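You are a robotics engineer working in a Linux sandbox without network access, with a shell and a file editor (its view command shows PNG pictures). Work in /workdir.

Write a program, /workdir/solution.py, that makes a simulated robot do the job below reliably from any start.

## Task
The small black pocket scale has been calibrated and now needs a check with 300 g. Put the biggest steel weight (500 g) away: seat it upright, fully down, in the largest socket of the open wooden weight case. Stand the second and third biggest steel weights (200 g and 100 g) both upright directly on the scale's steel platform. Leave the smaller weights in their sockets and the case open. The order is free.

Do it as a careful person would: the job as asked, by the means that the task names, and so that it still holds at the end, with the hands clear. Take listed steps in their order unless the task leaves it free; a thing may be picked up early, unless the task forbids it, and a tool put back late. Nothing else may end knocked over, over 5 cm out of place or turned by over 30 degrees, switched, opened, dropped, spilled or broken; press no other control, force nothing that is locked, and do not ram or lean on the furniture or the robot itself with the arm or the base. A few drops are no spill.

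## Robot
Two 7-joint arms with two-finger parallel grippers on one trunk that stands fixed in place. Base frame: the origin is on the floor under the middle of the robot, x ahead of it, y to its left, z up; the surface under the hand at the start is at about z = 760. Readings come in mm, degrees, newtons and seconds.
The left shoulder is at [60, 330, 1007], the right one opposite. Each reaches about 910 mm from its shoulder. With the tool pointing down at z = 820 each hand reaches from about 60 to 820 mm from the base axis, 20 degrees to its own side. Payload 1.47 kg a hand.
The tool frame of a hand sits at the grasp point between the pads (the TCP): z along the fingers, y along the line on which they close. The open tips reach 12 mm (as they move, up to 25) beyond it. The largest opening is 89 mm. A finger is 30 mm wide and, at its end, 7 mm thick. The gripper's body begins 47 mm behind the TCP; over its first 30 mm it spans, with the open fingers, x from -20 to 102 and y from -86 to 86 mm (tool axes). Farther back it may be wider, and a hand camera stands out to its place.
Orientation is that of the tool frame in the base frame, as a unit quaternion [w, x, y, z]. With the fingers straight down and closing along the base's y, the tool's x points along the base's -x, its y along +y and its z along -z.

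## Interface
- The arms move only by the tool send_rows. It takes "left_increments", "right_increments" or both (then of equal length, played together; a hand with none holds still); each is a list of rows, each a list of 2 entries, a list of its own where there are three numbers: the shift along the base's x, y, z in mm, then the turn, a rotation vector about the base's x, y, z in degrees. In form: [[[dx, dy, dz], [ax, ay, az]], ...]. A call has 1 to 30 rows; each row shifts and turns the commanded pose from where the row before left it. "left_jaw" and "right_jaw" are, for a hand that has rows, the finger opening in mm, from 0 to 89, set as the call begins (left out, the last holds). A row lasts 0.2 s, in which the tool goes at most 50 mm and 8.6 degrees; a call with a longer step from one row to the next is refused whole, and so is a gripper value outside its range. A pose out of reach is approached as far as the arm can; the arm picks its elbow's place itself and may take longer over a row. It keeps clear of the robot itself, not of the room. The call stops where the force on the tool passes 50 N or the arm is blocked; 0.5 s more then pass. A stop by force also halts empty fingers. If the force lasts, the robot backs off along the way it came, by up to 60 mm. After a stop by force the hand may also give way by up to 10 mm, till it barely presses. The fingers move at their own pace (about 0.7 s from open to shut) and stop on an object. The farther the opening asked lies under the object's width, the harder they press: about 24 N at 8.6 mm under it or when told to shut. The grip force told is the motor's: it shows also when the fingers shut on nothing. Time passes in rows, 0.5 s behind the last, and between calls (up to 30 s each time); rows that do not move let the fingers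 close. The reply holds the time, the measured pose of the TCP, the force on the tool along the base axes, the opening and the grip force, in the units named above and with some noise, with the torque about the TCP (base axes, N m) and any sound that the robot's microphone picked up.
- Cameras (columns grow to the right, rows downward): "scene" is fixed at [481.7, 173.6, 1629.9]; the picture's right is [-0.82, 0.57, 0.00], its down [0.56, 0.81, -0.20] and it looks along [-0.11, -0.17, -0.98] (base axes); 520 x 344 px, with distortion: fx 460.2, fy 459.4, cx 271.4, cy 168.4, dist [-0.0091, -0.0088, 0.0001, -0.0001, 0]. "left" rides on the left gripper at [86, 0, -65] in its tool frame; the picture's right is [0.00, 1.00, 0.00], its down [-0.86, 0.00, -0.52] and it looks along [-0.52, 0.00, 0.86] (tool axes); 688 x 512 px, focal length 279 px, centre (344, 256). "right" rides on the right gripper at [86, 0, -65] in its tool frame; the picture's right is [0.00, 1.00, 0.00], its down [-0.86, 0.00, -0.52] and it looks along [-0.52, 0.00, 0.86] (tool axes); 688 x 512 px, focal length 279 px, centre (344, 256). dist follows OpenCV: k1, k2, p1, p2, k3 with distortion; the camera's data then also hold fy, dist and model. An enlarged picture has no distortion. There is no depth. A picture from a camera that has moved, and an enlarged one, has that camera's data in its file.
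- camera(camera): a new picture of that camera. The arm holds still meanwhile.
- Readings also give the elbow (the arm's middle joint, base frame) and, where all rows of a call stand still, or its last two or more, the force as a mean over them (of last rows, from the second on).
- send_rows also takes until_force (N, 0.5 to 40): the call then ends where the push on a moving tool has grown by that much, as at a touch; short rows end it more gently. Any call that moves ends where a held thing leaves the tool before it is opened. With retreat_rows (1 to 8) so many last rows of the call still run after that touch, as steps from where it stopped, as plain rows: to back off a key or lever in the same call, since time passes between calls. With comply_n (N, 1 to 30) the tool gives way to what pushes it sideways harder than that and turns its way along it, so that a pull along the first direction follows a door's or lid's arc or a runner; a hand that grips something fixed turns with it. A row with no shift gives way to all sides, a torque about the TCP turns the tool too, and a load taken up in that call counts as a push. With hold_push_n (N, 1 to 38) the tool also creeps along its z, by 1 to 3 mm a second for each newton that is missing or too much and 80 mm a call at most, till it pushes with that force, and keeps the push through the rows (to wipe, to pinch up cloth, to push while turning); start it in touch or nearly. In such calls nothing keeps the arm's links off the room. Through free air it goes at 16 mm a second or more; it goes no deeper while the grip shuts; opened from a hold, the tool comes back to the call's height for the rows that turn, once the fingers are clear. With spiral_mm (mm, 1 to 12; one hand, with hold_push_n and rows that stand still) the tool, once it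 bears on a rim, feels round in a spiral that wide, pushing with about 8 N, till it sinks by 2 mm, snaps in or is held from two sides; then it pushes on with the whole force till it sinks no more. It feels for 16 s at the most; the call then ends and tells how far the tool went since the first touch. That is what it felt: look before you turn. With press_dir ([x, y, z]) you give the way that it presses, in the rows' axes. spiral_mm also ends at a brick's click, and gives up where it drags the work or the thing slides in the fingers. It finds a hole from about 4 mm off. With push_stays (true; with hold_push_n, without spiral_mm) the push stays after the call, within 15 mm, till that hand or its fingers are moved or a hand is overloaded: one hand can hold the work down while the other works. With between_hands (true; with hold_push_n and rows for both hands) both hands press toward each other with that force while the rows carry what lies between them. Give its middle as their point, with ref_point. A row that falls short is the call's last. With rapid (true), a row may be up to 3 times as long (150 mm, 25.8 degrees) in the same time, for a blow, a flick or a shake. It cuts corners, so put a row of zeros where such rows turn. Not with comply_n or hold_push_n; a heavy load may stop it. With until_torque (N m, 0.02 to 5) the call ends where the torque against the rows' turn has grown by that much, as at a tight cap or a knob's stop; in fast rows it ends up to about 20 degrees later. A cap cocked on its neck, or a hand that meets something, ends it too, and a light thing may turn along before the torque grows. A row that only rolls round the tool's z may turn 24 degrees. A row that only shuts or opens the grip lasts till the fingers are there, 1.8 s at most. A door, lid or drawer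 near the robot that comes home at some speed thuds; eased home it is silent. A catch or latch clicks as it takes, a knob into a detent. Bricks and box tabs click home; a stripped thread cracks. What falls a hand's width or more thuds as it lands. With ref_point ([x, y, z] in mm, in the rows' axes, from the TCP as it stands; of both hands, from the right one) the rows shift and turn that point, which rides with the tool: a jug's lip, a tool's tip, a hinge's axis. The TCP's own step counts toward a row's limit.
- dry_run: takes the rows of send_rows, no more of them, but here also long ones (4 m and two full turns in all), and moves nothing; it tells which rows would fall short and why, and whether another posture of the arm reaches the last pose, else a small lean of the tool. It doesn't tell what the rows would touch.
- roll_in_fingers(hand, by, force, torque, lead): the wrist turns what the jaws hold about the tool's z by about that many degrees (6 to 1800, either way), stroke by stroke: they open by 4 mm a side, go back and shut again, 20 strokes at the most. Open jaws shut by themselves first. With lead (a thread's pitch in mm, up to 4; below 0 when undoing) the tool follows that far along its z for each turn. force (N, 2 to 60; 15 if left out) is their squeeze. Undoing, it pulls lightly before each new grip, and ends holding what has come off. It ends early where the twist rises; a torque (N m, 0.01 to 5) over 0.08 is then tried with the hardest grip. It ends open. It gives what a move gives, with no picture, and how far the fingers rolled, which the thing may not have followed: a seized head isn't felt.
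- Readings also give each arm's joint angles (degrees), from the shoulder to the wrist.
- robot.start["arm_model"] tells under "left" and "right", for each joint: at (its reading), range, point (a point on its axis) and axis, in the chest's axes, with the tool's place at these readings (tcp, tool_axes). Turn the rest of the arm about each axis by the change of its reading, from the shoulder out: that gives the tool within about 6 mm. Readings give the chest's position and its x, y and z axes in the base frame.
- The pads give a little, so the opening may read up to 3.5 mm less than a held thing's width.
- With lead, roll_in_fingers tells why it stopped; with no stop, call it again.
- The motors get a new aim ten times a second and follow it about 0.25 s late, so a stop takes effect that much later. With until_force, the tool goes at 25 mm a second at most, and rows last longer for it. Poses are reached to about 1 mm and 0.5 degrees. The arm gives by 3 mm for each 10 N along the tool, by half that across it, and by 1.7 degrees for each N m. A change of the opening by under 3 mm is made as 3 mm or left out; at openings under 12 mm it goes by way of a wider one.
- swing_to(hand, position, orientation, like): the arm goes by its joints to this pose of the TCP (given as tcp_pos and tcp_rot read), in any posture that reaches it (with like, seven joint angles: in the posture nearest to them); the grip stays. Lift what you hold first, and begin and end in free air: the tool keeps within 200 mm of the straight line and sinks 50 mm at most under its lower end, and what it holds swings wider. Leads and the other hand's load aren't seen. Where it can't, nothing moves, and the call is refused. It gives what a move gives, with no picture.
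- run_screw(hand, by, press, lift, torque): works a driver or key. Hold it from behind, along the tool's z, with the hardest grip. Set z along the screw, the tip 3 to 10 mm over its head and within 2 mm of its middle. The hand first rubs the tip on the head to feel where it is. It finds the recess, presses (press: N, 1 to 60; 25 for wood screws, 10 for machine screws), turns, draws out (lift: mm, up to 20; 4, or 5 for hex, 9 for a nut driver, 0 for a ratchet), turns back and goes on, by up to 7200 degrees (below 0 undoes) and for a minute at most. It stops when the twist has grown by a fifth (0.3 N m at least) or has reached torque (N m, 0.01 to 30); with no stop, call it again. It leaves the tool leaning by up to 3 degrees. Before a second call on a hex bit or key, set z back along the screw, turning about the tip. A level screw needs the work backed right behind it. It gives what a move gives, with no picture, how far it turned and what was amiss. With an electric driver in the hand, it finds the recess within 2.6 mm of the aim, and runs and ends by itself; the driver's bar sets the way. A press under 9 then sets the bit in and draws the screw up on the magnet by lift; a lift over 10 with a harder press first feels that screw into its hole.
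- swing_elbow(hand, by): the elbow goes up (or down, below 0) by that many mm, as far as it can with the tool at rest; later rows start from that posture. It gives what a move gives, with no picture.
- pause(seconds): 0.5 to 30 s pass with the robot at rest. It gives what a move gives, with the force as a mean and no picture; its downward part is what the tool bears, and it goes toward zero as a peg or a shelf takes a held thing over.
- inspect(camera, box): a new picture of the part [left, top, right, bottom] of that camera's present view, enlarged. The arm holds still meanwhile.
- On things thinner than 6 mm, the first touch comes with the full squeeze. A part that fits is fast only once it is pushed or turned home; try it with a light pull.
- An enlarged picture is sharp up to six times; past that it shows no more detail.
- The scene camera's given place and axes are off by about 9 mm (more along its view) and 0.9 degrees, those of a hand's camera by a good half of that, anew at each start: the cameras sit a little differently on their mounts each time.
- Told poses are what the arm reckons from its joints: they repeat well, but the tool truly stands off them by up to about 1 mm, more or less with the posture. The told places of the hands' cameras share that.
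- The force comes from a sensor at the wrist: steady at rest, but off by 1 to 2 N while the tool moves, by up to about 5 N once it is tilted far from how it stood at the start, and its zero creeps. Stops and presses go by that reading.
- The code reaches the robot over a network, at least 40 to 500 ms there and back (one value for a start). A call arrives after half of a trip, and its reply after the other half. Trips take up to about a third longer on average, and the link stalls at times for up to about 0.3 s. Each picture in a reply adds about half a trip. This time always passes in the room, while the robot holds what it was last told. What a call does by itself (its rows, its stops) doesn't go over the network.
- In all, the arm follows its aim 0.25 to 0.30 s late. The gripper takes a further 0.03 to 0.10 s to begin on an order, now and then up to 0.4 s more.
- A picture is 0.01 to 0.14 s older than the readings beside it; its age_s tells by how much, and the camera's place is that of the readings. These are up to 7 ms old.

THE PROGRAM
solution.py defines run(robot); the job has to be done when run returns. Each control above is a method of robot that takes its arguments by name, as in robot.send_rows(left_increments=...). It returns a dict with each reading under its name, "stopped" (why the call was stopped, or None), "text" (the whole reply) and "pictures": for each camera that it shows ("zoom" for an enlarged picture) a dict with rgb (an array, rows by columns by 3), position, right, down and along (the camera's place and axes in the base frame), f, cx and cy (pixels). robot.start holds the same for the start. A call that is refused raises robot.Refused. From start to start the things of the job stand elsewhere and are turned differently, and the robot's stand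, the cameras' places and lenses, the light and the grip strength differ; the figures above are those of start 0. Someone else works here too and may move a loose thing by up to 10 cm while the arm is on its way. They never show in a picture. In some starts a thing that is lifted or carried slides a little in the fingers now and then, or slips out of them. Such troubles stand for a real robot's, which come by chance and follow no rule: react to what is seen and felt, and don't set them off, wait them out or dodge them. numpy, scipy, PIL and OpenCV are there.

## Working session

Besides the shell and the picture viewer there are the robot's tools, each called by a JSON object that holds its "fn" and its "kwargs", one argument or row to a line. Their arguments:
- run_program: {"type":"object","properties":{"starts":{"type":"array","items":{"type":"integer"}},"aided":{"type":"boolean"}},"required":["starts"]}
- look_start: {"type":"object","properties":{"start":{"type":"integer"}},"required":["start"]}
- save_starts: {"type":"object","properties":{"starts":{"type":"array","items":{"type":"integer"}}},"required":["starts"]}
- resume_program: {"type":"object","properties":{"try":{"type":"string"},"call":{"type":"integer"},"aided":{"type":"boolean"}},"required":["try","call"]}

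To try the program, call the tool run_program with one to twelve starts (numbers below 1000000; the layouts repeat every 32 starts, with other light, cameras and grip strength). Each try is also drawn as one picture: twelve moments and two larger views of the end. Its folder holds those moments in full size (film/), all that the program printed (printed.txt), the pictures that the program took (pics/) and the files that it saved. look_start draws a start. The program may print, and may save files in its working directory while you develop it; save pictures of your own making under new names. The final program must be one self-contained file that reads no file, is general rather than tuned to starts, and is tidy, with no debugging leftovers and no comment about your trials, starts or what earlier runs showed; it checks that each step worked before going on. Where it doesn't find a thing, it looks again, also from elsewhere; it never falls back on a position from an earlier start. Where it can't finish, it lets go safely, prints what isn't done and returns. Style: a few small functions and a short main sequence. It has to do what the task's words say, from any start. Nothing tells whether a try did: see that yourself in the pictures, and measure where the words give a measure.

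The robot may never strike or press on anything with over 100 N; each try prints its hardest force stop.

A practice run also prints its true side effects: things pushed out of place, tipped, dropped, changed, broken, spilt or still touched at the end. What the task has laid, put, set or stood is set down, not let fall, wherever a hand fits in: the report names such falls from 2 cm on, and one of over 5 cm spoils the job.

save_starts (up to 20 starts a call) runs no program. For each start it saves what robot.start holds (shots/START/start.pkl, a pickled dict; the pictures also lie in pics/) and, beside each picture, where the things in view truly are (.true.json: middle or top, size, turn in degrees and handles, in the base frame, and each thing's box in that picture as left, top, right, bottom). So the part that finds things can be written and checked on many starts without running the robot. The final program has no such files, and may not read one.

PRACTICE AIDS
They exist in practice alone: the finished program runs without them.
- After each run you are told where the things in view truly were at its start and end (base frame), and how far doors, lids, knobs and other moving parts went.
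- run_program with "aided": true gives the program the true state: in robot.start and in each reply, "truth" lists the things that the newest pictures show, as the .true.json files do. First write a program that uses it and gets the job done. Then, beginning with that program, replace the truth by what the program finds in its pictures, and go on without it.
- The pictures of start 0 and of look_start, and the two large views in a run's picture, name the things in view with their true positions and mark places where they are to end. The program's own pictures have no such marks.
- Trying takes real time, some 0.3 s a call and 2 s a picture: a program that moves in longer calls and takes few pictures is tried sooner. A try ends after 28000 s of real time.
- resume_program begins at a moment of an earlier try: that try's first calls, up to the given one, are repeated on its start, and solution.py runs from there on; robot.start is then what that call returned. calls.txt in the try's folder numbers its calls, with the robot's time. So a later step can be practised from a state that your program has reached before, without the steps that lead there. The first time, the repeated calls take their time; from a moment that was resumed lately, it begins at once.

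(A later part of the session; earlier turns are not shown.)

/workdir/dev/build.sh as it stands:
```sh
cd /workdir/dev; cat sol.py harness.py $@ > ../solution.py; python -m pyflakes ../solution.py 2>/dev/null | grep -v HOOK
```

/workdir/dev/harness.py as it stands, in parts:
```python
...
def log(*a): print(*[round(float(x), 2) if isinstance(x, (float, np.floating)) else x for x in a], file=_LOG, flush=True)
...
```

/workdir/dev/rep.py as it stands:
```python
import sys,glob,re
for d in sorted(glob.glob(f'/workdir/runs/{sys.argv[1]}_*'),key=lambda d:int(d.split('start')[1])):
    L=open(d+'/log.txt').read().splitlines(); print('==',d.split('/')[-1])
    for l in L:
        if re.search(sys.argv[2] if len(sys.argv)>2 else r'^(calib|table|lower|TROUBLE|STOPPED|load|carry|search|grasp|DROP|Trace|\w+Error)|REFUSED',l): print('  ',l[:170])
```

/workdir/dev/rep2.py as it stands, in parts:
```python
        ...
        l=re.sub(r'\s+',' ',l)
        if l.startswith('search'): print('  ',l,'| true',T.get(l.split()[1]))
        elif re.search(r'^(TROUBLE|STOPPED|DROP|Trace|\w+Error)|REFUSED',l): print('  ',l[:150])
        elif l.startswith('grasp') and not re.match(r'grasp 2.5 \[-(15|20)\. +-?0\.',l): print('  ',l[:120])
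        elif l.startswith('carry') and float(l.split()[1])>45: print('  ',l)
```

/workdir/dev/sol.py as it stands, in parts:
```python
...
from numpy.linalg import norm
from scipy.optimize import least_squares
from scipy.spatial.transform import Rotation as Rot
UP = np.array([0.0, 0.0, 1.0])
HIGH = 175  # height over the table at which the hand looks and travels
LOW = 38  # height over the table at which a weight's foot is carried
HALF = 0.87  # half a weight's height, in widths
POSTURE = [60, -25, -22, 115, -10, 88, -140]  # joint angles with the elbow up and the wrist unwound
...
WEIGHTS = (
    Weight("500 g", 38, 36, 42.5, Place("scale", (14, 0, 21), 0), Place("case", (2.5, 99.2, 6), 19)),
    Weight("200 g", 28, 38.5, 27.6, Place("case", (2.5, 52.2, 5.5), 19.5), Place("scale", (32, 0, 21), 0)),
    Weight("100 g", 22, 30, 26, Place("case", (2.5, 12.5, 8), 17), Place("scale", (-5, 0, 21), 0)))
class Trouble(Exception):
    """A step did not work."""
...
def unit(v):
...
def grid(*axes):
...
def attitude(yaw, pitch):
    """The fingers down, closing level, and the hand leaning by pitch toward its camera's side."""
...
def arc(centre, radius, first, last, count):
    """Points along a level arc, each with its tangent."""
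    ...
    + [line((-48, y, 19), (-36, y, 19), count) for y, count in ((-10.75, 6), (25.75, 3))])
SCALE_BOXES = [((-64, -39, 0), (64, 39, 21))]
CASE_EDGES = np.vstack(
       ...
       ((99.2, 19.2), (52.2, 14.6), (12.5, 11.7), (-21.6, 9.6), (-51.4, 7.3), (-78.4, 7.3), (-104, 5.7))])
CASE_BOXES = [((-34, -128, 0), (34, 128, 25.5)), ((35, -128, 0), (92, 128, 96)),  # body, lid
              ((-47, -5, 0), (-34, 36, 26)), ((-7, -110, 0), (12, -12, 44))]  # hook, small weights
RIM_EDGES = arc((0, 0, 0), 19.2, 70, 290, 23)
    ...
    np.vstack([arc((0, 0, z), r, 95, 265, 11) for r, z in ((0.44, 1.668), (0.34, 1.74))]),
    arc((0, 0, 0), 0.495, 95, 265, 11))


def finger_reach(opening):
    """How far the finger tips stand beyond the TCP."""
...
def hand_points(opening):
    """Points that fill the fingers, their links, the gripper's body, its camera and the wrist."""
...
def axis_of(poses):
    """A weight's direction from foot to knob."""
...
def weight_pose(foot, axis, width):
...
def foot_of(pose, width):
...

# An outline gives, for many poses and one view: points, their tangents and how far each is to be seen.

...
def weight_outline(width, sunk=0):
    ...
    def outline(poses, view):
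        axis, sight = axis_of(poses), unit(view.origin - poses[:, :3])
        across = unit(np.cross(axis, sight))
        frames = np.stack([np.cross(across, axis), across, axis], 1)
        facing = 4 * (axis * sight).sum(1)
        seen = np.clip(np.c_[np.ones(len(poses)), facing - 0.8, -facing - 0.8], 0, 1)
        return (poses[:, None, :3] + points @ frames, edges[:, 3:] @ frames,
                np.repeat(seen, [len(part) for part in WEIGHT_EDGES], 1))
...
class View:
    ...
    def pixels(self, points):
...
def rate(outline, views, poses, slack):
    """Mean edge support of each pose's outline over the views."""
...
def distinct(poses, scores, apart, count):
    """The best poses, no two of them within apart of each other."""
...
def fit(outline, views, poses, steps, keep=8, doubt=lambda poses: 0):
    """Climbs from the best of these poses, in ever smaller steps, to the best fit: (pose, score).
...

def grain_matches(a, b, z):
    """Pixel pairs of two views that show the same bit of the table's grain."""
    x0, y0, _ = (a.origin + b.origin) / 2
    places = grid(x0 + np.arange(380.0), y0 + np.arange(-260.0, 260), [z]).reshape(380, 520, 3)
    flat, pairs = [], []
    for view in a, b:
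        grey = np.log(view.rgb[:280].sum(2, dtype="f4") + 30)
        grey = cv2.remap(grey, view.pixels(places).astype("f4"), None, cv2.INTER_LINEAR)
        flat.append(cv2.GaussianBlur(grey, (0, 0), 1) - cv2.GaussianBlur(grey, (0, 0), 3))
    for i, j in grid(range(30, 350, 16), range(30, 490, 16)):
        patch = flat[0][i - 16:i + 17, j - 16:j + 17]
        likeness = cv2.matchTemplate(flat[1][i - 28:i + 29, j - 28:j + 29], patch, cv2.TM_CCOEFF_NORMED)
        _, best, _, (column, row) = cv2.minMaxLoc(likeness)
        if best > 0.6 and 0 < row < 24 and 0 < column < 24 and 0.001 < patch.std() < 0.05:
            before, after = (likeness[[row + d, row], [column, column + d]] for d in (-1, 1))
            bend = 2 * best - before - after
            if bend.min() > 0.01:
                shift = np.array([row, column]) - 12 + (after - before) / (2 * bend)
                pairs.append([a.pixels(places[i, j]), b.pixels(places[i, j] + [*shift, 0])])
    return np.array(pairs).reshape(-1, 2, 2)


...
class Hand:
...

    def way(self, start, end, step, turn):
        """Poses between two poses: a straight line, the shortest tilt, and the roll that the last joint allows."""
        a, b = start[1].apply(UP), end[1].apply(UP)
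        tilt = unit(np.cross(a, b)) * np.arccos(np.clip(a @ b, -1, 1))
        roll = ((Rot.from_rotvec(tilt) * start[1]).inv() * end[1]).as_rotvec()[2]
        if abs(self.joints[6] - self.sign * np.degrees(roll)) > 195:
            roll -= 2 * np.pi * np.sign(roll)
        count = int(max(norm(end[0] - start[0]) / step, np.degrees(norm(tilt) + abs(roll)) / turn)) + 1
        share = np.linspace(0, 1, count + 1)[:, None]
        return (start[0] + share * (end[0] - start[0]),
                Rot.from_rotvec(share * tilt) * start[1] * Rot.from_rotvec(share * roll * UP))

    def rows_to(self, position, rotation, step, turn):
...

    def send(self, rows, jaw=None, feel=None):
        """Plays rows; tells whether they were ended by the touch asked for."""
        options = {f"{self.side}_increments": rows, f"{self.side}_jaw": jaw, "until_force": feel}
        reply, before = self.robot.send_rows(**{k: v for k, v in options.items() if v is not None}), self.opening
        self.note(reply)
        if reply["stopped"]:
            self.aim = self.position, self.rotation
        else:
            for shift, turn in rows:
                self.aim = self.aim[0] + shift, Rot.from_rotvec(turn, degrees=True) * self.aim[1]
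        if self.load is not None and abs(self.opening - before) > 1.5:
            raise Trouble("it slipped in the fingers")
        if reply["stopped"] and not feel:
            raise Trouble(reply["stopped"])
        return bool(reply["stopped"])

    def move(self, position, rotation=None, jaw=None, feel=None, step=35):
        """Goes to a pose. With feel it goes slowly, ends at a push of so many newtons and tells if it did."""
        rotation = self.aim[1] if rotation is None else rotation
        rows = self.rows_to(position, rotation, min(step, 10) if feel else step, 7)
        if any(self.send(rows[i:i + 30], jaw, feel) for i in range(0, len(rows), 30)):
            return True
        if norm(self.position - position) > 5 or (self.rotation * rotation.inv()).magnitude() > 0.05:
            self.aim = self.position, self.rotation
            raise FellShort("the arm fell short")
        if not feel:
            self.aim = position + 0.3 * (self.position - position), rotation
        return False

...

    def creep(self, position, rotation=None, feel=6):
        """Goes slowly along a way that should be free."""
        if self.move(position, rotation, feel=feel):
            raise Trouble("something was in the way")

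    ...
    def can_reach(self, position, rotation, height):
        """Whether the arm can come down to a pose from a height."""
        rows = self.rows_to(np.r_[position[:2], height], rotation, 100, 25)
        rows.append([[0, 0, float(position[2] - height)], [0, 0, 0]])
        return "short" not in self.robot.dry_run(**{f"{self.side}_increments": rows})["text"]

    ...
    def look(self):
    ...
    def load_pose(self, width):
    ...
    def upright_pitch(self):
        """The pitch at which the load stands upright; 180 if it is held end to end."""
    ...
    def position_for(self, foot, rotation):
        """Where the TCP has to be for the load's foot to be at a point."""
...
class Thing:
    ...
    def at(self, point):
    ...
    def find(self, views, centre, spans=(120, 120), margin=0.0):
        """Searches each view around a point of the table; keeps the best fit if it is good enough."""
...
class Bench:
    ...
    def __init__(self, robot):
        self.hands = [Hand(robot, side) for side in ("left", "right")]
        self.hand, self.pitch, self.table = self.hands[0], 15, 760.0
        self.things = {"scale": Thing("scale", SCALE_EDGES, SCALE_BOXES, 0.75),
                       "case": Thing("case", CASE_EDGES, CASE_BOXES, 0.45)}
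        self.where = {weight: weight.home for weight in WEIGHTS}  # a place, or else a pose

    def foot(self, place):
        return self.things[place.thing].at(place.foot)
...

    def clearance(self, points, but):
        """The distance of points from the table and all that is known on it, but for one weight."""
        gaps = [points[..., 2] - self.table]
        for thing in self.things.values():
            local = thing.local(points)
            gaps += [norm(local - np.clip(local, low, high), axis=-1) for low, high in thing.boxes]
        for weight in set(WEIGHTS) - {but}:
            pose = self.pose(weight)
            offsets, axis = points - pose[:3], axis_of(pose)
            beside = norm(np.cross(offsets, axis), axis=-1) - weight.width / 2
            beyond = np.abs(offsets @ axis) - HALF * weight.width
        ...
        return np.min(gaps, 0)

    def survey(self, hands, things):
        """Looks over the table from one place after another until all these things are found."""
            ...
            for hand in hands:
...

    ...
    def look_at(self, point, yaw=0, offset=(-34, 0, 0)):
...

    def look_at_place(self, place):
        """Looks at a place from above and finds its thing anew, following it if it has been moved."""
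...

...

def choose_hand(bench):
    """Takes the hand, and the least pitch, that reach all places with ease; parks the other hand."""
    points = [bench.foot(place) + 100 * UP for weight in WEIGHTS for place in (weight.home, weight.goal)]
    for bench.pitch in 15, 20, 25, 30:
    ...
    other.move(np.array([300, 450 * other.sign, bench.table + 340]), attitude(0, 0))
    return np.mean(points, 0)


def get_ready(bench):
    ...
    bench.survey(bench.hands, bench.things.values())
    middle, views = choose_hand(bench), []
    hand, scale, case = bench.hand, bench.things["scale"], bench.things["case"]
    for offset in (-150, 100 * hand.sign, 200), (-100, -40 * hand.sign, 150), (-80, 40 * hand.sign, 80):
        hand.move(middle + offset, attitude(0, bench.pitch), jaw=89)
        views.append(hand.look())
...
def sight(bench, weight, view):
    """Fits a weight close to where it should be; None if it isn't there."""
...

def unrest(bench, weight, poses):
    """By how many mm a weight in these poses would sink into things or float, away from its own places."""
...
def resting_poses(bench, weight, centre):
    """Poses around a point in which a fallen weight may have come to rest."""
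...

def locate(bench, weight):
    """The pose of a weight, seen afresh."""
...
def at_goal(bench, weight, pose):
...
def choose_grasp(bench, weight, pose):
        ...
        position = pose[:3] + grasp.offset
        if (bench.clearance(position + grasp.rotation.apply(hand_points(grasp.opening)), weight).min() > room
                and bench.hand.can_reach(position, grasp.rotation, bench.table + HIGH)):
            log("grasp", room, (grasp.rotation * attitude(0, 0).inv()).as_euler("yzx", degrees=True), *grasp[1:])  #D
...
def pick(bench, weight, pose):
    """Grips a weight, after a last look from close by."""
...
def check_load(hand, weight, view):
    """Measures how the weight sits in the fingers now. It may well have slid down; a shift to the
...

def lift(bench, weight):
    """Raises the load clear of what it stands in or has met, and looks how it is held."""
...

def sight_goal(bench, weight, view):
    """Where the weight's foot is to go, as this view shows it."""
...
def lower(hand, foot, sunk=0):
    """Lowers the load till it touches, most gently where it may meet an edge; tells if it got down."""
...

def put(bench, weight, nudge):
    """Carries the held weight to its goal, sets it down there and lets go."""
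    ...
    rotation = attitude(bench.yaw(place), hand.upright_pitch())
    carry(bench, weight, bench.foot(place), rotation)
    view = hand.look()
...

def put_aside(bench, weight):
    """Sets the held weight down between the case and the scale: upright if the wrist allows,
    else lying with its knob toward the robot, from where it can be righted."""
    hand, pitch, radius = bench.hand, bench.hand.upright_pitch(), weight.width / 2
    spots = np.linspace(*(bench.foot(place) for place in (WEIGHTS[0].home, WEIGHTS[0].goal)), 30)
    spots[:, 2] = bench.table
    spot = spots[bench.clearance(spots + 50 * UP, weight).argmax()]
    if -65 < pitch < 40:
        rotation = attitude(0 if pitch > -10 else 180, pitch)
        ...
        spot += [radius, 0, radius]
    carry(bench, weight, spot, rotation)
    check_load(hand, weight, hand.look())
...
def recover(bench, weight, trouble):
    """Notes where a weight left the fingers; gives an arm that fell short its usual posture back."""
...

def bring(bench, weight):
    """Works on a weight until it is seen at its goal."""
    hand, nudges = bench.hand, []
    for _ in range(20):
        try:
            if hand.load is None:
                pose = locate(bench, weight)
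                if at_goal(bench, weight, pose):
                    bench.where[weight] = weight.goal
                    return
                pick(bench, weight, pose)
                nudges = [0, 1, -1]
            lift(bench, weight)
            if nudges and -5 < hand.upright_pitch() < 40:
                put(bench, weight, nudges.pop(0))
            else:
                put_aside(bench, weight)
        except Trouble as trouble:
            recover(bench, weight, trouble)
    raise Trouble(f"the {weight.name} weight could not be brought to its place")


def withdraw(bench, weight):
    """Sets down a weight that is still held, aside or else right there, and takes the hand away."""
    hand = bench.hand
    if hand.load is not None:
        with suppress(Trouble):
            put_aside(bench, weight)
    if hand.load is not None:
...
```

View /workdir/dev/m.png

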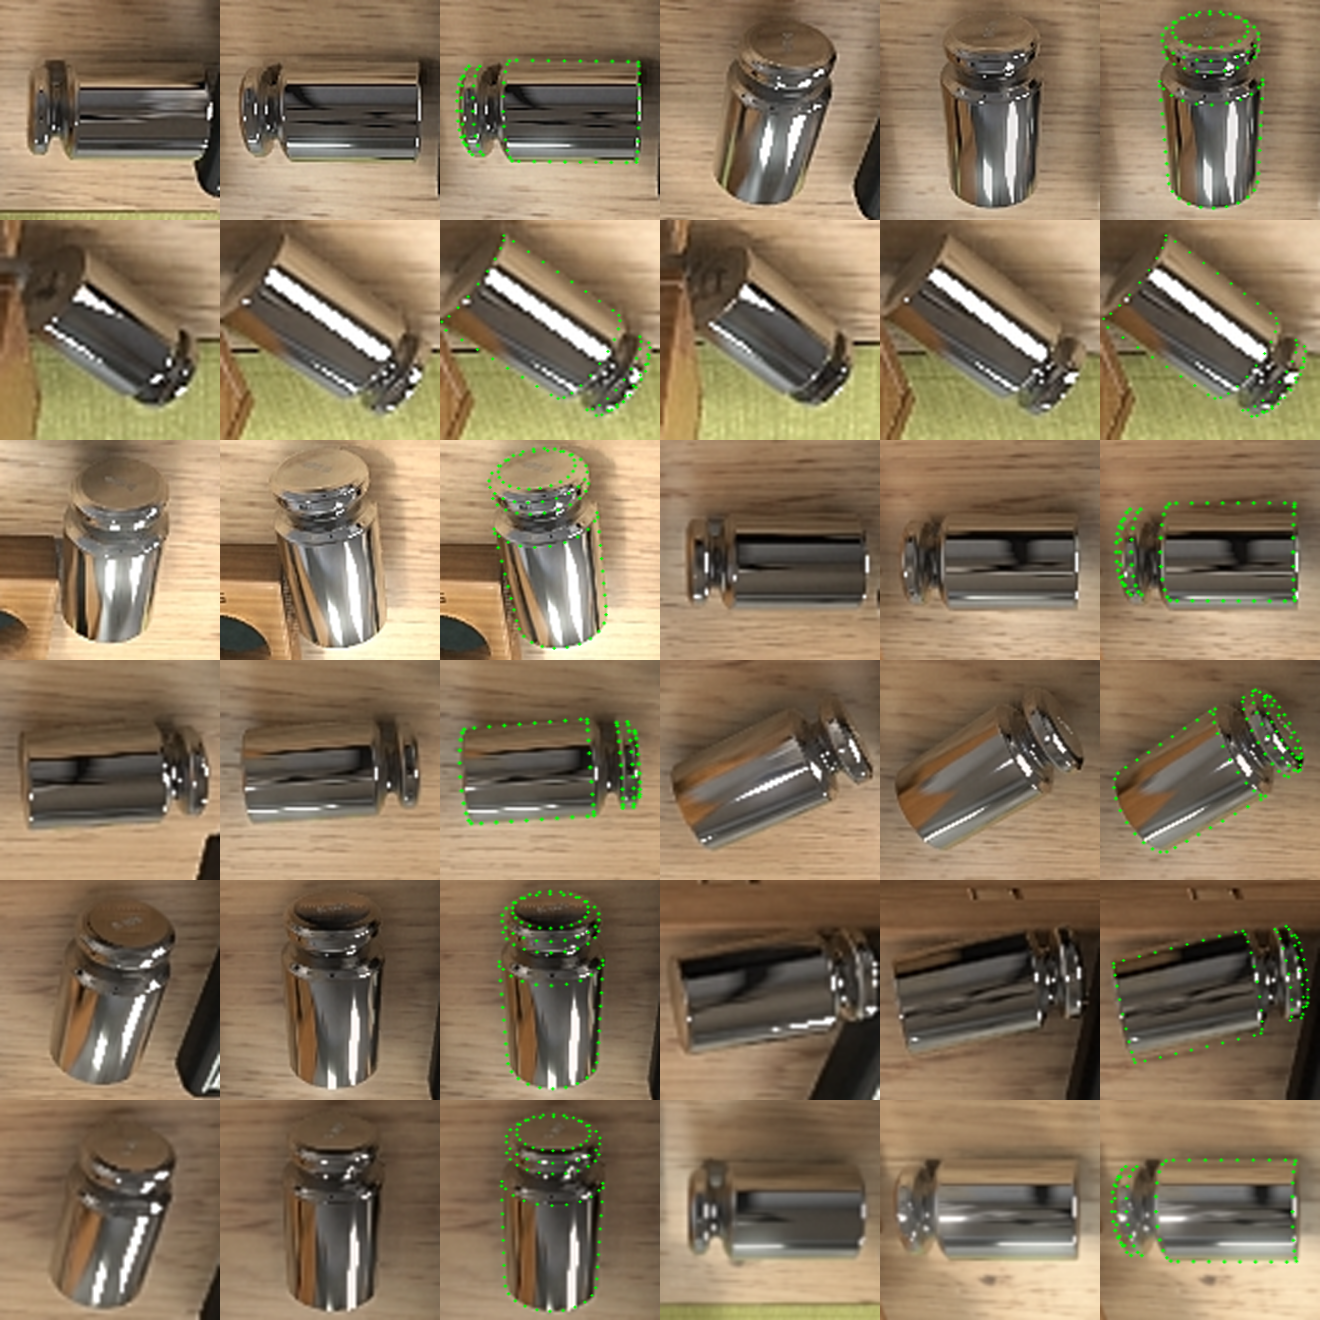

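```bash
cd /workdir/dev; cp sol.py sol_v2.py; cat > ed.py <<'EOF'
s=open('sol.py').read()
def rep(a,b,n=1):
    global s
    assert s.count(a)==n,(s.count(a),a)
    s=s.replace(a,b)
def between(a,b,new):
    global s
    i=s.index(a); j=s.index(b,i) if b else len(s)
    s=s[:i]+new+s[j:]
def save(): open('sol.py','w').write(s)
EOF
python - <<'EOF'
exec(open('ed.py').read())
rep("LOW = 38  # height over the table at which a weight's foot is carried\n","GAP = 10  # height over the things beneath at which a weight is carried\n")
rep("from scipy.optimize","from scipy.ndimage import maximum_filter1d\nfrom scipy.optimize")
rep("SCALE_BOXES = [((-64, -39, 0), (64, 39, 21))]","SCALE_BOXES = [((-64, -39), (64, 39), 21)]  # two corners and the height")
rep('''CASE_BOXES = [((-34, -128, 0), (34, 128, 25.5)), ((35, -128, 0), (92, 128, 96)),  # body, lid
              ((-47, -5, 0), (-34, 36, 26)), ((-7, -110, 0), (12, -12, 44))]  # hook, small weights''',
'''CASE_BOXES = [((-34, -128), (40, 128), 25), ((35, -128), (92, 128), 96),  # body, lid
              ((-47, -5), (-30, 36), 26), ((-7, -110), (12, -12), 44)]  # hook, small weights''')
rep('''    arc((0, 0, 0), 0.495, 95, 265, 11))
''','''    arc((0, 0, 0), 0.495, 95, 265, 11))
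WEIGHT_POINTS = np.vstack([arc((0, 0, z - HALF), r, 0, 330, 12)[:, :3] for r, z in
                           ((0.5, 0), (0.5, 0.3), (0.5, 0.6), (0.5, 0.95), (0.5, 1.265), (0.44, 1.7))])
''')
rep('''# An outline gives,''','''def weight_frames(poses, sight):
    """Frames with z along a weight's axis and x toward a line of sight."""
    axis = axis_of(poses)
    across = unit(np.cross(axis, sight))
    return np.stack([np.cross(across, axis), across, axis], -2)


def weight_points(poses, width):
    """Points all over a weight's surface."""
    return poses[..., None, :3] + width * WEIGHT_POINTS @ weight_frames(poses, [0.001, 0, 1])


# An outline gives,''')
rep('''        axis, sight = axis_of(poses), unit(view.origin - poses[:, :3])
        across = unit(np.cross(axis, sight))
        frames = np.stack([np.cross(across, axis), across, axis], 1)
        facing = 4 * (axis * sight).sum(1)
''','''        sight = unit(view.origin - poses[:, :3])
        frames = weight_frames(poses, sight)
        facing = 4 * (frames[:, 2] * sight).sum(1)
''')
rep('''def grain_matches(''','''def change_between(before, now):
    """For two views from one place: a function that tells how much has changed at points, from 0 to 1."""
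    a, b = (np.log(cv2.GaussianBlur(view.rgb.astype("f4"), (0, 0), 1) + 25) for view in (before, now))
    b -= np.median(b - a)
    excess = np.maximum(b - cv2.dilate(a, None), cv2.erode(a, None) - b).max(2)
    changed = cv2.GaussianBlur((excess > 0.07).astype("f4"), (0, 0), 2)
    return lambda points: map_coordinates(changed, now.pixels(points).T[::-1], order=1).T


def grain_matches(''')
rep("import maximum_filter1d","import map_coordinates, maximum_filter1d")
between("    def way(self","    def send(",'''    def leg(self, start, end, step, turn):
        """Poses on from one pose to another: a straight line, the shortest tilt, and the roll that the
        last joint allows."""
        a, b = start[1].apply(UP), end[1].apply(UP)
        tilt = unit(np.cross(a, b)) * np.arccos(np.clip(a @ b, -1, 1))
        roll = ((Rot.from_rotvec(tilt) * start[1]).inv() * end[1]).as_rotvec()[2]
        if abs(self.joints[6] - self.sign * np.degrees(roll)) > 195:
            roll -= 2 * np.pi * np.sign(roll)
        count = int(max(norm(end[0] - start[0]) / step, np.degrees(norm(tilt) + abs(roll)) / turn)) + 1
        return [(start[0] + share * (end[0] - start[0]),
                 Rot.from_rotvec(share * tilt) * start[1] * Rot.from_rotvec(share * roll * UP))
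                for share in np.linspace(0, 1, count + 1)[1:]]

    def way(self, stops, step, turn=7):
        return stops[:1] + [pose for pair in zip(stops, stops[1:]) for pose in self.leg(*pair, step, turn)]

    def rows_through(self, stops, step, turn=7):
        way = self.way([self.aim, *stops], step, turn)
        return [[(b[0] - a[0]).tolist(), (b[1] * a[1].inv()).as_rotvec(degrees=True).tolist()]
                for a, b in zip(way, way[1:])]

''')
rep("def move(self, position, rotation=None, jaw=None, feel=None, step=35):","def move(self, position, rotation=None, via=(), jaw=None, feel=None, step=35):")
rep("rows = self.rows_to(position, rotation, min(step, 10) if feel else step, 7)","rows = self.rows_through([*via, (position, rotation)], min(step, 10) if feel else step)")
rep("def creep(self, position, rotation=None, feel=6):","def creep(self, position, rotation=None, via=(), feel=6):")
rep("if self.move(position, rotation, feel=feel):","if self.move(position, rotation, via, feel=feel):")
rep('''        rows = self.rows_to(np.r_[position[:2], height], rotation, 100, 25)
        rows.append([[0, 0, float(position[2] - height)], [0, 0, 0]])
''','''        rows = self.rows_through([(np.r_[position[:2], height], rotation), (position, rotation)], 100, 25)
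''')
rep('''        self.where = {weight: weight.home for weight in WEIGHTS}  # a place, or else a pose
''','''        self.where = {weight: weight.home for weight in WEIGHTS}  # a place, or else a pose
        self.middle = self.before = None  # the middle of the work, and an overview of it in good order
''')
between("    def clearance(","    def survey(",'''    def headroom(self, points, weight, margin):
        """How high points are over all that is known within a margin of them, seen from above.
        The given weight is left out, and its socket is empty."""
        tops = [np.full(points.shape[:-1], self.table)]
        for thing in self.things.values():
            local = thing.local(points)[..., :2]
            tops += [self.table + top * ((local + margin > low) & (local - margin < high)).all(-1)
                     for low, high, top in thing.boxes]
        for other in set(WEIGHTS) - {weight}:
            pose = self.pose(other)
            over = norm(points[..., :2] - pose[:2], axis=-1) < other.width / 2 + margin
            tops.append(over * (pose[2] + HALF * other.width))
        floor = self.foot(weight.home if weight.home.sunk else weight.goal)
        inside = norm(points[..., :2] - floor[:2], axis=-1) < weight.width / 2 - margin
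        return points[..., 2] - np.where(inside, floor[2], np.max(tops, 0))

''')
rep('''    def look_at_place(''','''    def overview(self):
        """A picture of the whole work, always from the same place."""
        with suppress(FellShort):
            self.rise()
            self.hand.move(self.middle + [-130, 0, 200], attitude(0, self.pitch), jaw=70)
        return self.hand.look()

    def look_at_place(''')
rep('''    return np.mean(points, 0)
''','''    bench.middle = np.mean(points, 0)
''')
rep('''    middle, views = choose_hand(bench), []
    hand, scale, case = bench.hand, bench.things["scale"], bench.things["case"]
''','''    choose_hand(bench)
    hand, scale, case, views = bench.hand, bench.things["scale"], bench.things["case"], []
''')
rep("hand.move(middle + offset,","hand.move(bench.middle + offset,")
between("def unrest(","def locate(",'''def resting_poses(bench, weight, spot, span):
    """A weight let down in all leans on all points around a spot."""
    around = np.arange(-span, span + 1, weight.width / 7)
    middles = grid(spot[0] + around, spot[1] + around, [0], [0], [0])
    poses = [weight_pose(bench.foot(place), UP, weight.width) for place in (weight.home, weight.goal)]
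    for lean, count in (0, 1), (15, 6), (30, 8), (50, 12), (70, 15), (90, 18):
        for toward in arc((0, 0, 0), lean, 0, 360, count + 1)[1:, :2]:
            middles[:, 2:] = 0, *toward
            middles[:, 2] -= bench.headroom(weight_points(middles, weight.width), weight, -2).min(1)
            poses.append(middles.copy())
    return np.vstack(poses)


def unrest(bench, weight, poses):
    """From 0 to 1, how far poses are from rest: by sinking into things, or by lacking support to a side."""
    points = weight_points(poses, weight.width)
    sinking = (bench.headroom(points, weight, -2) < -3).mean(1)
    touching = bench.headroom(points, weight, 2) < 3
    outward = (points - poses[:, None, :3]) @ arc((0, 0, 0), 1, 0, 330, 12)[:, :3].T
    support = np.where(touching[..., None], outward, -np.inf).max(1).min(1)
    return np.minimum(1, 10 * sinking + np.maximum(0, -support - 2) / 8)


def settled(bench, weight, pose):
    """The place that a weight stands in; else its pose, put right if it stands or lies on a level."""
    lean = norm(pose[3:])
    for place in weight.home, weight.goal:
        if lean < 6 and norm(foot_of(pose, weight.width) - bench.foot(place)) < 4:
            return place
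    for level, (usual, height) in itertools.product((0, 21, 25), ((0, HALF), (90, 0.5))):
        z = bench.table + level + height * weight.width
        if abs(lean - usual) < 6 and abs(pose[2] - z) <= 2:
            return np.r_[pose[:2], z, usual * unit(pose[3:])]
    return pose


def examine(bench, weight, spot, span, change):
    """Looks at a spot from three sides for a weight that rests there, best where the table has changed."""
    width, step, outline = weight.width, weight.width / 9, weight_outline(weight.width)
    views = [bench.look_at(spot, offset=offset) for offset in ((-10, 150, 0), (-90, 0, 0), (-10, -150, 0))]
    for thing in bench.things.values():
        thing.find(views, thing.pose, (21, 21), 0.15)

    def doubt(poses):
        moved = norm(foot_of(poses, width) - bench.foot(weight.home), axis=1) > 4
        unchanged = np.maximum(0, 1 - 3 * change(weight_points(poses, width)).mean(1))
        return 0.2 * unrest(bench, weight, poses) + 0.15 * unchanged * moved

    poses = resting_poses(bench, weight, spot, span)
    poses = poses[np.argsort(-rate(outline, views, poses, 0.6 * step))[:10000]]
    pose, score = fit(outline, views, poses, (step, step, step, 10, 10), 30, doubt)
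    log("examine", weight.name, pose, score, doubt(pose[None])[0], spot)  #D
    return pose, score


def search(bench, weight):
    """Finds a weight that is not where it should be: where the table has changed, or else near its last place."""
    last = bench.where[weight] = bench.pose(weight)
    change = change_between(bench.before, bench.overview())
    spots = grid(*(c + np.arange(-350, 351, 5) for c in bench.middle[:2]), [bench.table + 20], [0], [0])
    amounts = change(weight_points(spots, 0.7 * weight.width)).mean(1)
    spots = np.vstack([bench.foot(weight.home), spots[amounts > 0.2, :3]])
    spots = distinct(spots, np.r_[1, amounts[amounts > 0.2]], 40, 4)
    for some, span in (spots, 50), ([last[:3]], 120):
        pose, score = max((examine(bench, weight, spot, span, change) for spot in some), key=lambda f: f[1])
        log("search", weight.name, pose, score)  #D
        if score > 0.42:
            bench.where[weight] = settled(bench, weight, pose)
            return bench.pose(weight)
    raise Trouble("it is not to be seen")


''')
rep('''        if (bench.clearance(position + grasp.rotation.apply(hand_points(grasp.opening)), weight).min() > room
''','''        if (bench.headroom(position + grasp.rotation.apply(hand_points(grasp.opening)), weight, room).min() > 1
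''')
between("def lift(","def sight_goal(",'''def load_headroom(bench, weight, position, rotation):
    """How high the hand and its load, at a pose, are over all that lies under them or close by."""
    hand = bench.hand
    points = np.vstack([hand_points(hand.opening), weight_points(weight_pose(*hand.load, weight.width), weight.width)])
    return bench.headroom(position + rotation.apply(points), weight, 5).min()


def lift(bench, weight, gap):
    """Raises the load clear of what it stands in or has met, and looks how it is held."""
    hand = bench.hand
    rise = gap - bench.headroom(weight_points(hand.load_pose(weight.width), weight.width), weight, 5).min()
    hand.creep(hand.aim[0] + max(rise, 0) * UP, feel=14)
    check_load(hand, weight, hand.look())


def carry(bench, weight, point, rotation, gap):
    """Takes the load over a point, a gap above all on its way, so that it cannot fall far: straight on
    or along the front of the case, whichever keeps it lower."""
    hand, case, first, ways = bench.hand, bench.things["case"], bench.hand.aim[1], []
    foot = foot_of(hand.load_pose(weight.width), weight.width)
    front = [(case.at((-40 - weight.width / 2, v, 0)), first) for v in (case.local(foot)[1], 125)]
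    for detour in [], front:
        stops = [(foot, first), *detour, (point, rotation)]
        way = hand.way([(hand.position_for(np.r_[p[:2], bench.table], r), r) for p, r in stops], 5)
        heights = maximum_filter1d([gap - load_headroom(bench, weight, *pose) for pose in way], 3)
        ways.append((heights.sum(), [(p + height * UP, r) for (p, r), height in zip(way, heights)]))
    *via, end = min(ways, key=lambda way: way[0])[1]
    log("carry", max(p[2] for p, r in via) - end[0][2], len(via), [round(w[0]) for w in ways])  #D
    hand.creep(*end, via)


''')
rep("def put(bench, weight, nudge):","def put(bench, weight, gap, nudge):")
rep("carry(bench, weight, bench.foot(place), rotation)","carry(bench, weight, bench.foot(place), rotation, gap)")
rep("def put_aside(bench, weight):","def put_aside(bench, weight, gap):")
between("    spots = np.linspace(*(bench.foot","    if -65 < pitch",'''    middle = (bench.foot(WEIGHTS[0].home) + bench.foot(WEIGHTS[0].goal)) / 2
    spots = grid(middle[0] + np.arange(0, 201, 20), middle[1] + np.arange(-200, 201, 4), [bench.table])
    spot = min(spots[bench.headroom(spots, weight, 45) >= 0], key=lambda spot: norm(spot - middle))
''')
rep("carry(bench, weight, spot, rotation)","carry(bench, weight, spot, rotation, gap)")
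between("def bring(","def withdraw(",'''def bring(bench, weight):
    """Works on a weight until it is seen at its goal. After each trouble the load is carried higher
    and aimed a little differently; after three it is set aside, to be gripped afresh."""
    hand, misses = bench.hand, 0
    if bench.where[weight] is weight.home:
        bench.before = bench.overview()
    for _ in range(24):
        try:
            if hand.load is None:
                pose = locate(bench, weight)
                if at_goal(bench, weight, pose):
                    bench.where[weight] = weight.goal
                    return
                pick(bench, weight, pose)
                misses = 0
            gap = GAP + 10 * min(misses, 4)
            lift(bench, weight, gap)
            if misses < 3 and -5 < hand.upright_pitch() < 40:
                put(bench, weight, gap, (0, 1, -1)[misses])
            else:
                put_aside(bench, weight, gap)
        except Trouble as trouble:
            misses += 1
            recover(bench, weight, trouble)
    raise Trouble(f"the {weight.name} weight could not be brought to its place")


''')
rep("            put_aside(bench, weight)\n","            put_aside(bench, weight, 3 * GAP)\n")
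save()
EOF
cat > drop.py <<'EOF'

_rng = np.random.default_rng(int(time.time() * 1000) % 10**8)
_drops = {"left": {38: 2, 28: 2, 22: 2}, "budget": None}
def HOOK(s, name, kw):
    """lets the weight go at a random point of its way, mostly near an edge or from higher up"""
    if name != "send_rows": return None
    side = "left" if "left_increments" in kw else "right"
    w, rows = s.last[side + "_grip_width"], kw[side + "_increments"]
    if kw.get(side + "_jaw") == 0:
        _drops["budget"] = _rng.uniform(5, 250); return None
    if kw.get(side + "_jaw") is not None or _drops["budget"] is None:
        _drops["budget"] = None; return None
    D = 38 if w > 32 else 28 if w > 23.5 else 22
    if _drops["left"][D] <= 0: return None
    L = np.cumsum([np.linalg.norm(r[0]) * (1 if D == 38 else 0.65) for r in rows])
    n = int((L < _drops["budget"]).sum())
    if n >= len(rows):
        _drops["budget"] -= L[-1]; return None
    _drops["left"][D] -= 1; _drops["budget"] = None
    if n: s.robot.send_rows(**{side + "_increments": rows[:n], "until_force": 14})
    if EXTRA: s.robot.send_rows(**{side + "_increments": [[[0, 0, EXTRA], [0, 0, 0]]]})
    r = s.robot.send_rows(**{side + "_increments": [[[0, 0, 0], [0, 0, 0]]] * 3, side + "_jaw": w + 6})
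    log("DROP", D, r[side + "_tcp_pos"])
    r = s.robot.send_rows(**{side + "_increments": [[[0, 0, 10], [0, 0, 0]]] * 5, "until_force": 14})
    r = s.robot.send_rows(**{side + "_increments": [[[0, 0, 0], [0, 0, 0]]] * 2, side + "_jaw": 0})
    r["stopped"] = "the held thing left the tool"; s.last = r
    return r
EXTRA = 0
EOF
sed -i "s/if l.startswith('search'): print/if l.startswith(('search','examine')): print/; s/elif l.startswith('carry') and float(l.split()\[1\])>45/elif l.startswith('carry') and float(l.split()[1])>30/" rep2.py
sh build.sh
```

```text
(no output)
```

{"fn": "run_program", "kwargs": {
  "starts": [15,9],
  "aided": true
}}

```text
start 15: the program ran to its end; ended at 182 s after 97 calls; force stops 0; side effects: none; picture: runs/020_start15/film.png
truly, at the start (base frame, mm): calibration weight middle [417.0, 150.0, 814.0], turned -90.0 degrees; five hundred gram socket top [406.0, -21.0, 766.0], turned -90.0 degrees; two hundred gram weight middle [406.0, -68.0, 790.0], turned -109.0 degrees; pocket scale platform top [417.0, 150.0, 781.0], turned -90.0 degrees; hundred gram weight middle [406.0, -107.0, 788.0], turned -98.0 degrees; weight case lid middle [474.0, -120.0, 820.0], turned to 92.0 degrees (shut 0.0, open 92.0); fifty gram weight middle [406.0, -142.0, 787.0], turned -87.0 degrees; twenty gram weight middle [406.0, -171.0, 787.0], turned -76.0 degrees; twenty gram weight middle [406.0, -198.0, 787.0], turned -65.0 degrees; ten gram weight middle [406.0, -224.0, 787.0], turned -54.0 degrees; weight case middle [403.0, -120.0, 773.0], turned -90.0 degrees; case hook middle [364.0, -103.0, 775.0], turned to 70.0 degrees (shut 0.0, open 70.0); power key middle [367.0, 130.0, 780.0], slid to -0.0 (shut 0.0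, open 1.0); mode key middle [361.0, 130.0, 779.0], slid to -0.0 (shut 0.0, open 1.0); tare key middle [354.0, 130.0, 779.0], slid to -0.0 (shut 0.0, open 1.0); pocket scale middle [403.0, 150.0, 771.0], turned -90.0 degrees
truly, at the end (base frame, mm): calibration weight middle [406.0, -21.0, 799.0], turned -90.0 degrees; five hundred gram socket top [406.0, -21.0, 766.0], turned -90.0 degrees; two hundred gram weight middle [435.0, 151.0, 806.0], turned -110.0 degrees; pocket scale platform top [417.0, 150.0, 781.0], turned -90.0 degrees; hundred gram weight middle [399.0, 152.0, 801.0], turned -99.0 degrees; power key middle [367.0, 130.0, 779.0], slid to -0.0 (shut 0.0, open 1.0); mode key middle [361.0, 130.0, 779.0], slid to -0.0 (shut 0.0, open 1.0); tare key middle [354.0, 130.0, 779.0], slid to -0.0 (shut 0.0, open 1.0); pocket scale middle [403.0, 150.0, 771.0], turned -90.0 degrees; case hook middle [364.0, -103.0, 775.0], turned to 70.0 degrees (shut 0.0, open 70.0); weight case lid middle [473.0, -120.0, 820.0], turned to 92.0 degrees (shut 0.0, open 92.0); weight case middle [403.0, -120.0, 773.0], turned -90.0 degrees; fifty gram weight middle [406.0, -142.0, 787.0], turned -87.0 degrees; twenty gram weight middle [406.0, -171.0, 787.0], turned -76.0 degrees; twenty gram weight middle [406.0, -198.0, 787.0], turned -65.0 degrees; wash bowl middle [500.0, -555.0, 788.0], turned -90.0 degrees
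truly, parts that move: weight case lid turns from 0 (shut) to 92 (open) degrees: 92 at the start, 92 to 92 on the way, 92 at the end; case hook turns from 0 (shut) to 70 (open) degrees: 70 at the start, 70 to 70 on the way, 70 at the end; power key slides from 0 (shut) to 1 (open) mm: -0 at the start, -0 to -0 on the way, -0 at the end; mode key slides from 0 (shut) to 1 (open) mm: -0 at the start, -0 to -0 on the way, -0 at the end; tare key slides from 0 (shut) to 1 (open) mm: -0 at the start, -0 to -0 on the way, -0 at the end
Done.

start 9: the program ran to its end; ended at 197 s after 97 calls; force stops 0; side effects: none; picture: runs/020_start9/film.png
truly, at the start (base frame, mm): calibration weight middle [684.0, 69.0, 814.0], turned -90.0 degrees; five hundred gram socket top [673.0, -102.0, 766.0], turned -90.0 degrees; two hundred gram weight middle [673.0, -149.0, 790.0], turned -109.0 degrees; pocket scale platform top [684.0, 69.0, 781.0], turned -90.0 degrees; hundred gram weight middle [673.0, -189.0, 788.0], turned -98.0 degrees; tare key middle [621.0, 49.0, 779.0], slid to -0.0 (shut 0.0, open 1.0); mode key middle [628.0, 49.0, 779.0], slid to -0.0 (shut 0.0, open 1.0); power key middle [634.0, 49.0, 779.0], slid to -0.0 (shut 0.0, open 1.0); pocket scale middle [670.0, 69.0, 771.0], turned -90.0 degrees; case hook middle [631.0, -184.0, 775.0], turned to 70.0 degrees (shut 0.0, open 70.0)
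truly, at the end (base frame, mm): calibration weight middle [673.0, -103.0, 799.0], turned -90.0 degrees; five hundred gram socket top [673.0, -102.0, 766.0], turned -90.0 degrees; two hundred gram weight middle [703.0, 69.0, 806.0], turned -110.0 degrees; pocket scale platform top [684.0, 69.0, 781.0], turned -90.0 degrees; hundred gram weight middle [667.0, 71.0, 801.0], turned -98.0 degrees; mode key middle [628.0, 49.0, 779.0], slid to -0.0 (shut 0.0, open 1.0); power key middle [634.0, 49.0, 779.0], slid to -0.0 (shut 0.0, open 1.0); tare key middle [621.0, 49.0, 779.0], slid to -0.0 (shut 0.0, open 1.0); pocket scale middle [670.0, 69.0, 771.0], turned -90.0 degrees; case hook middle [631.0, -184.0, 775.0], turned to 70.0 degrees (shut 0.0, open 70.0); weight case lid middle [740.0, -201.0, 820.0], turned to 92.0 degrees (shut 0.0, open 92.0); weight case middle [670.0, -201.0, 773.0], turned -90.0 degrees; fifty gram weight middle [673.0, -223.0, 787.0], turned -87.0 degrees; woven mat middle [930.0, 80.0, 761.0], its own corners [[765.0, 310.0, 761.0], [765.0, -150.0, 761.0], [1095.0, -150.0, 761.0], [1095.0, 310.0, 761.0]], 100% lying open; twenty gram weight middle [673.0, -252.0, 787.0], turned -76.0 degrees; twenty gram weight middle [673.0, -279.0, 787.0], turned -65.0 degrees
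truly, parts that move: tare key slides from 0 (shut) to 1 (open) mm: -0 at the start, -0 to -0 on the way, -0 at the end; mode key slides from 0 (shut) to 1 (open) mm: -0 at the start, -0 to -0 on the way, -0 at the end; power key slides from 0 (shut) to 1 (open) mm: -0 at the start, -0 to -0 on the way, -0 at the end; case hook turns from 0 (shut) to 70 (open) degrees: 70 at the start, 70 to 70 on the way, 70 at the end; weight case lid turns from 0 (shut) to 92 (open) degrees: 92 at the start, 92 to 92 on the way, 92 at the end; tester slider slides from 0 (shut) to 20 (open) mm: 0 at the start, 0 to 0 on the way, 0 at the end; right work table drawer slides from 0 (shut) to 661 (open) mm: 0 at the start, 0 to 0 on the way, 0 at the end
Done.
```

```bash
cd /workdir/dev; python rep.py 020 '^(table|lower|TROUBLE|STOPPED|load|carry|search|examine|grasp|DROP|Trace|\w+Error|  File)|REFUSED|swing'
```

```text
== 020_start9
   table right 20 [670.13  69.16 760.6   -0.11] 1.31
   grasp 2.5 [-20.    -0.06  -0.  ] [-5.13  0.01 26.53] 52 38
   load 500 g [ 0.79 -0.96  0.    0.  ] 0.74
   carry 0.0 35 [954, 1575]
   load 500 g [0.17 0.16 0.   0.  ] 0.7
   lower [ 0.29 -0.05 -0.8 ]
   load 200 g [0.04 0.16 0.   0.  ] 0.98
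   carry 6.43 61 [2276, 1451]
   load 200 g [-0.23 -0.84  1.8  -0.31] 0.81
   lower [ 1.88  0.04 -0.68]
   load 100 g [-0.16  0.24  0.    0.  ] 0.85
   carry 5.01 65 [2402, 1550]
   load 100 g [-0.34  0.4   0.    0.  ] 1.04
   lower [0.44 1.52 0.64]
== 020_start15
   table left 15 [403.12 149.26 760.02  -0.48] 1.3
   grasp 2.5 [-15.    -0.21   0.  ] [-3.88  0.01 27.19] 52 38
   load 500 g [-0.16 -0.08  0.    0.  ] 0.62
   carry 0.0 35 [954, 1606]
   load 500 g [-0.26 -2.4   0.    0.  ] 0.78
   lower [ 0.33  0.07 -0.88]
   load 200 g [-0.22  0.35  0.    0.  ] 0.75
   carry 5.79 61 [2269, 1450]
   load 200 g [0.01 0.37 0.   0.  ] 0.61
   lower [-2.11  1.88  0.83]
   load 100 g [-0.93  0.67  0.    0.  ] 0.58
   carry 5.01 65 [2363, 1550]
   load 100 g [ 0.46 -0.37  0.    0.  ] 0.6
   lower [0.08 1.18 0.9 ]
```

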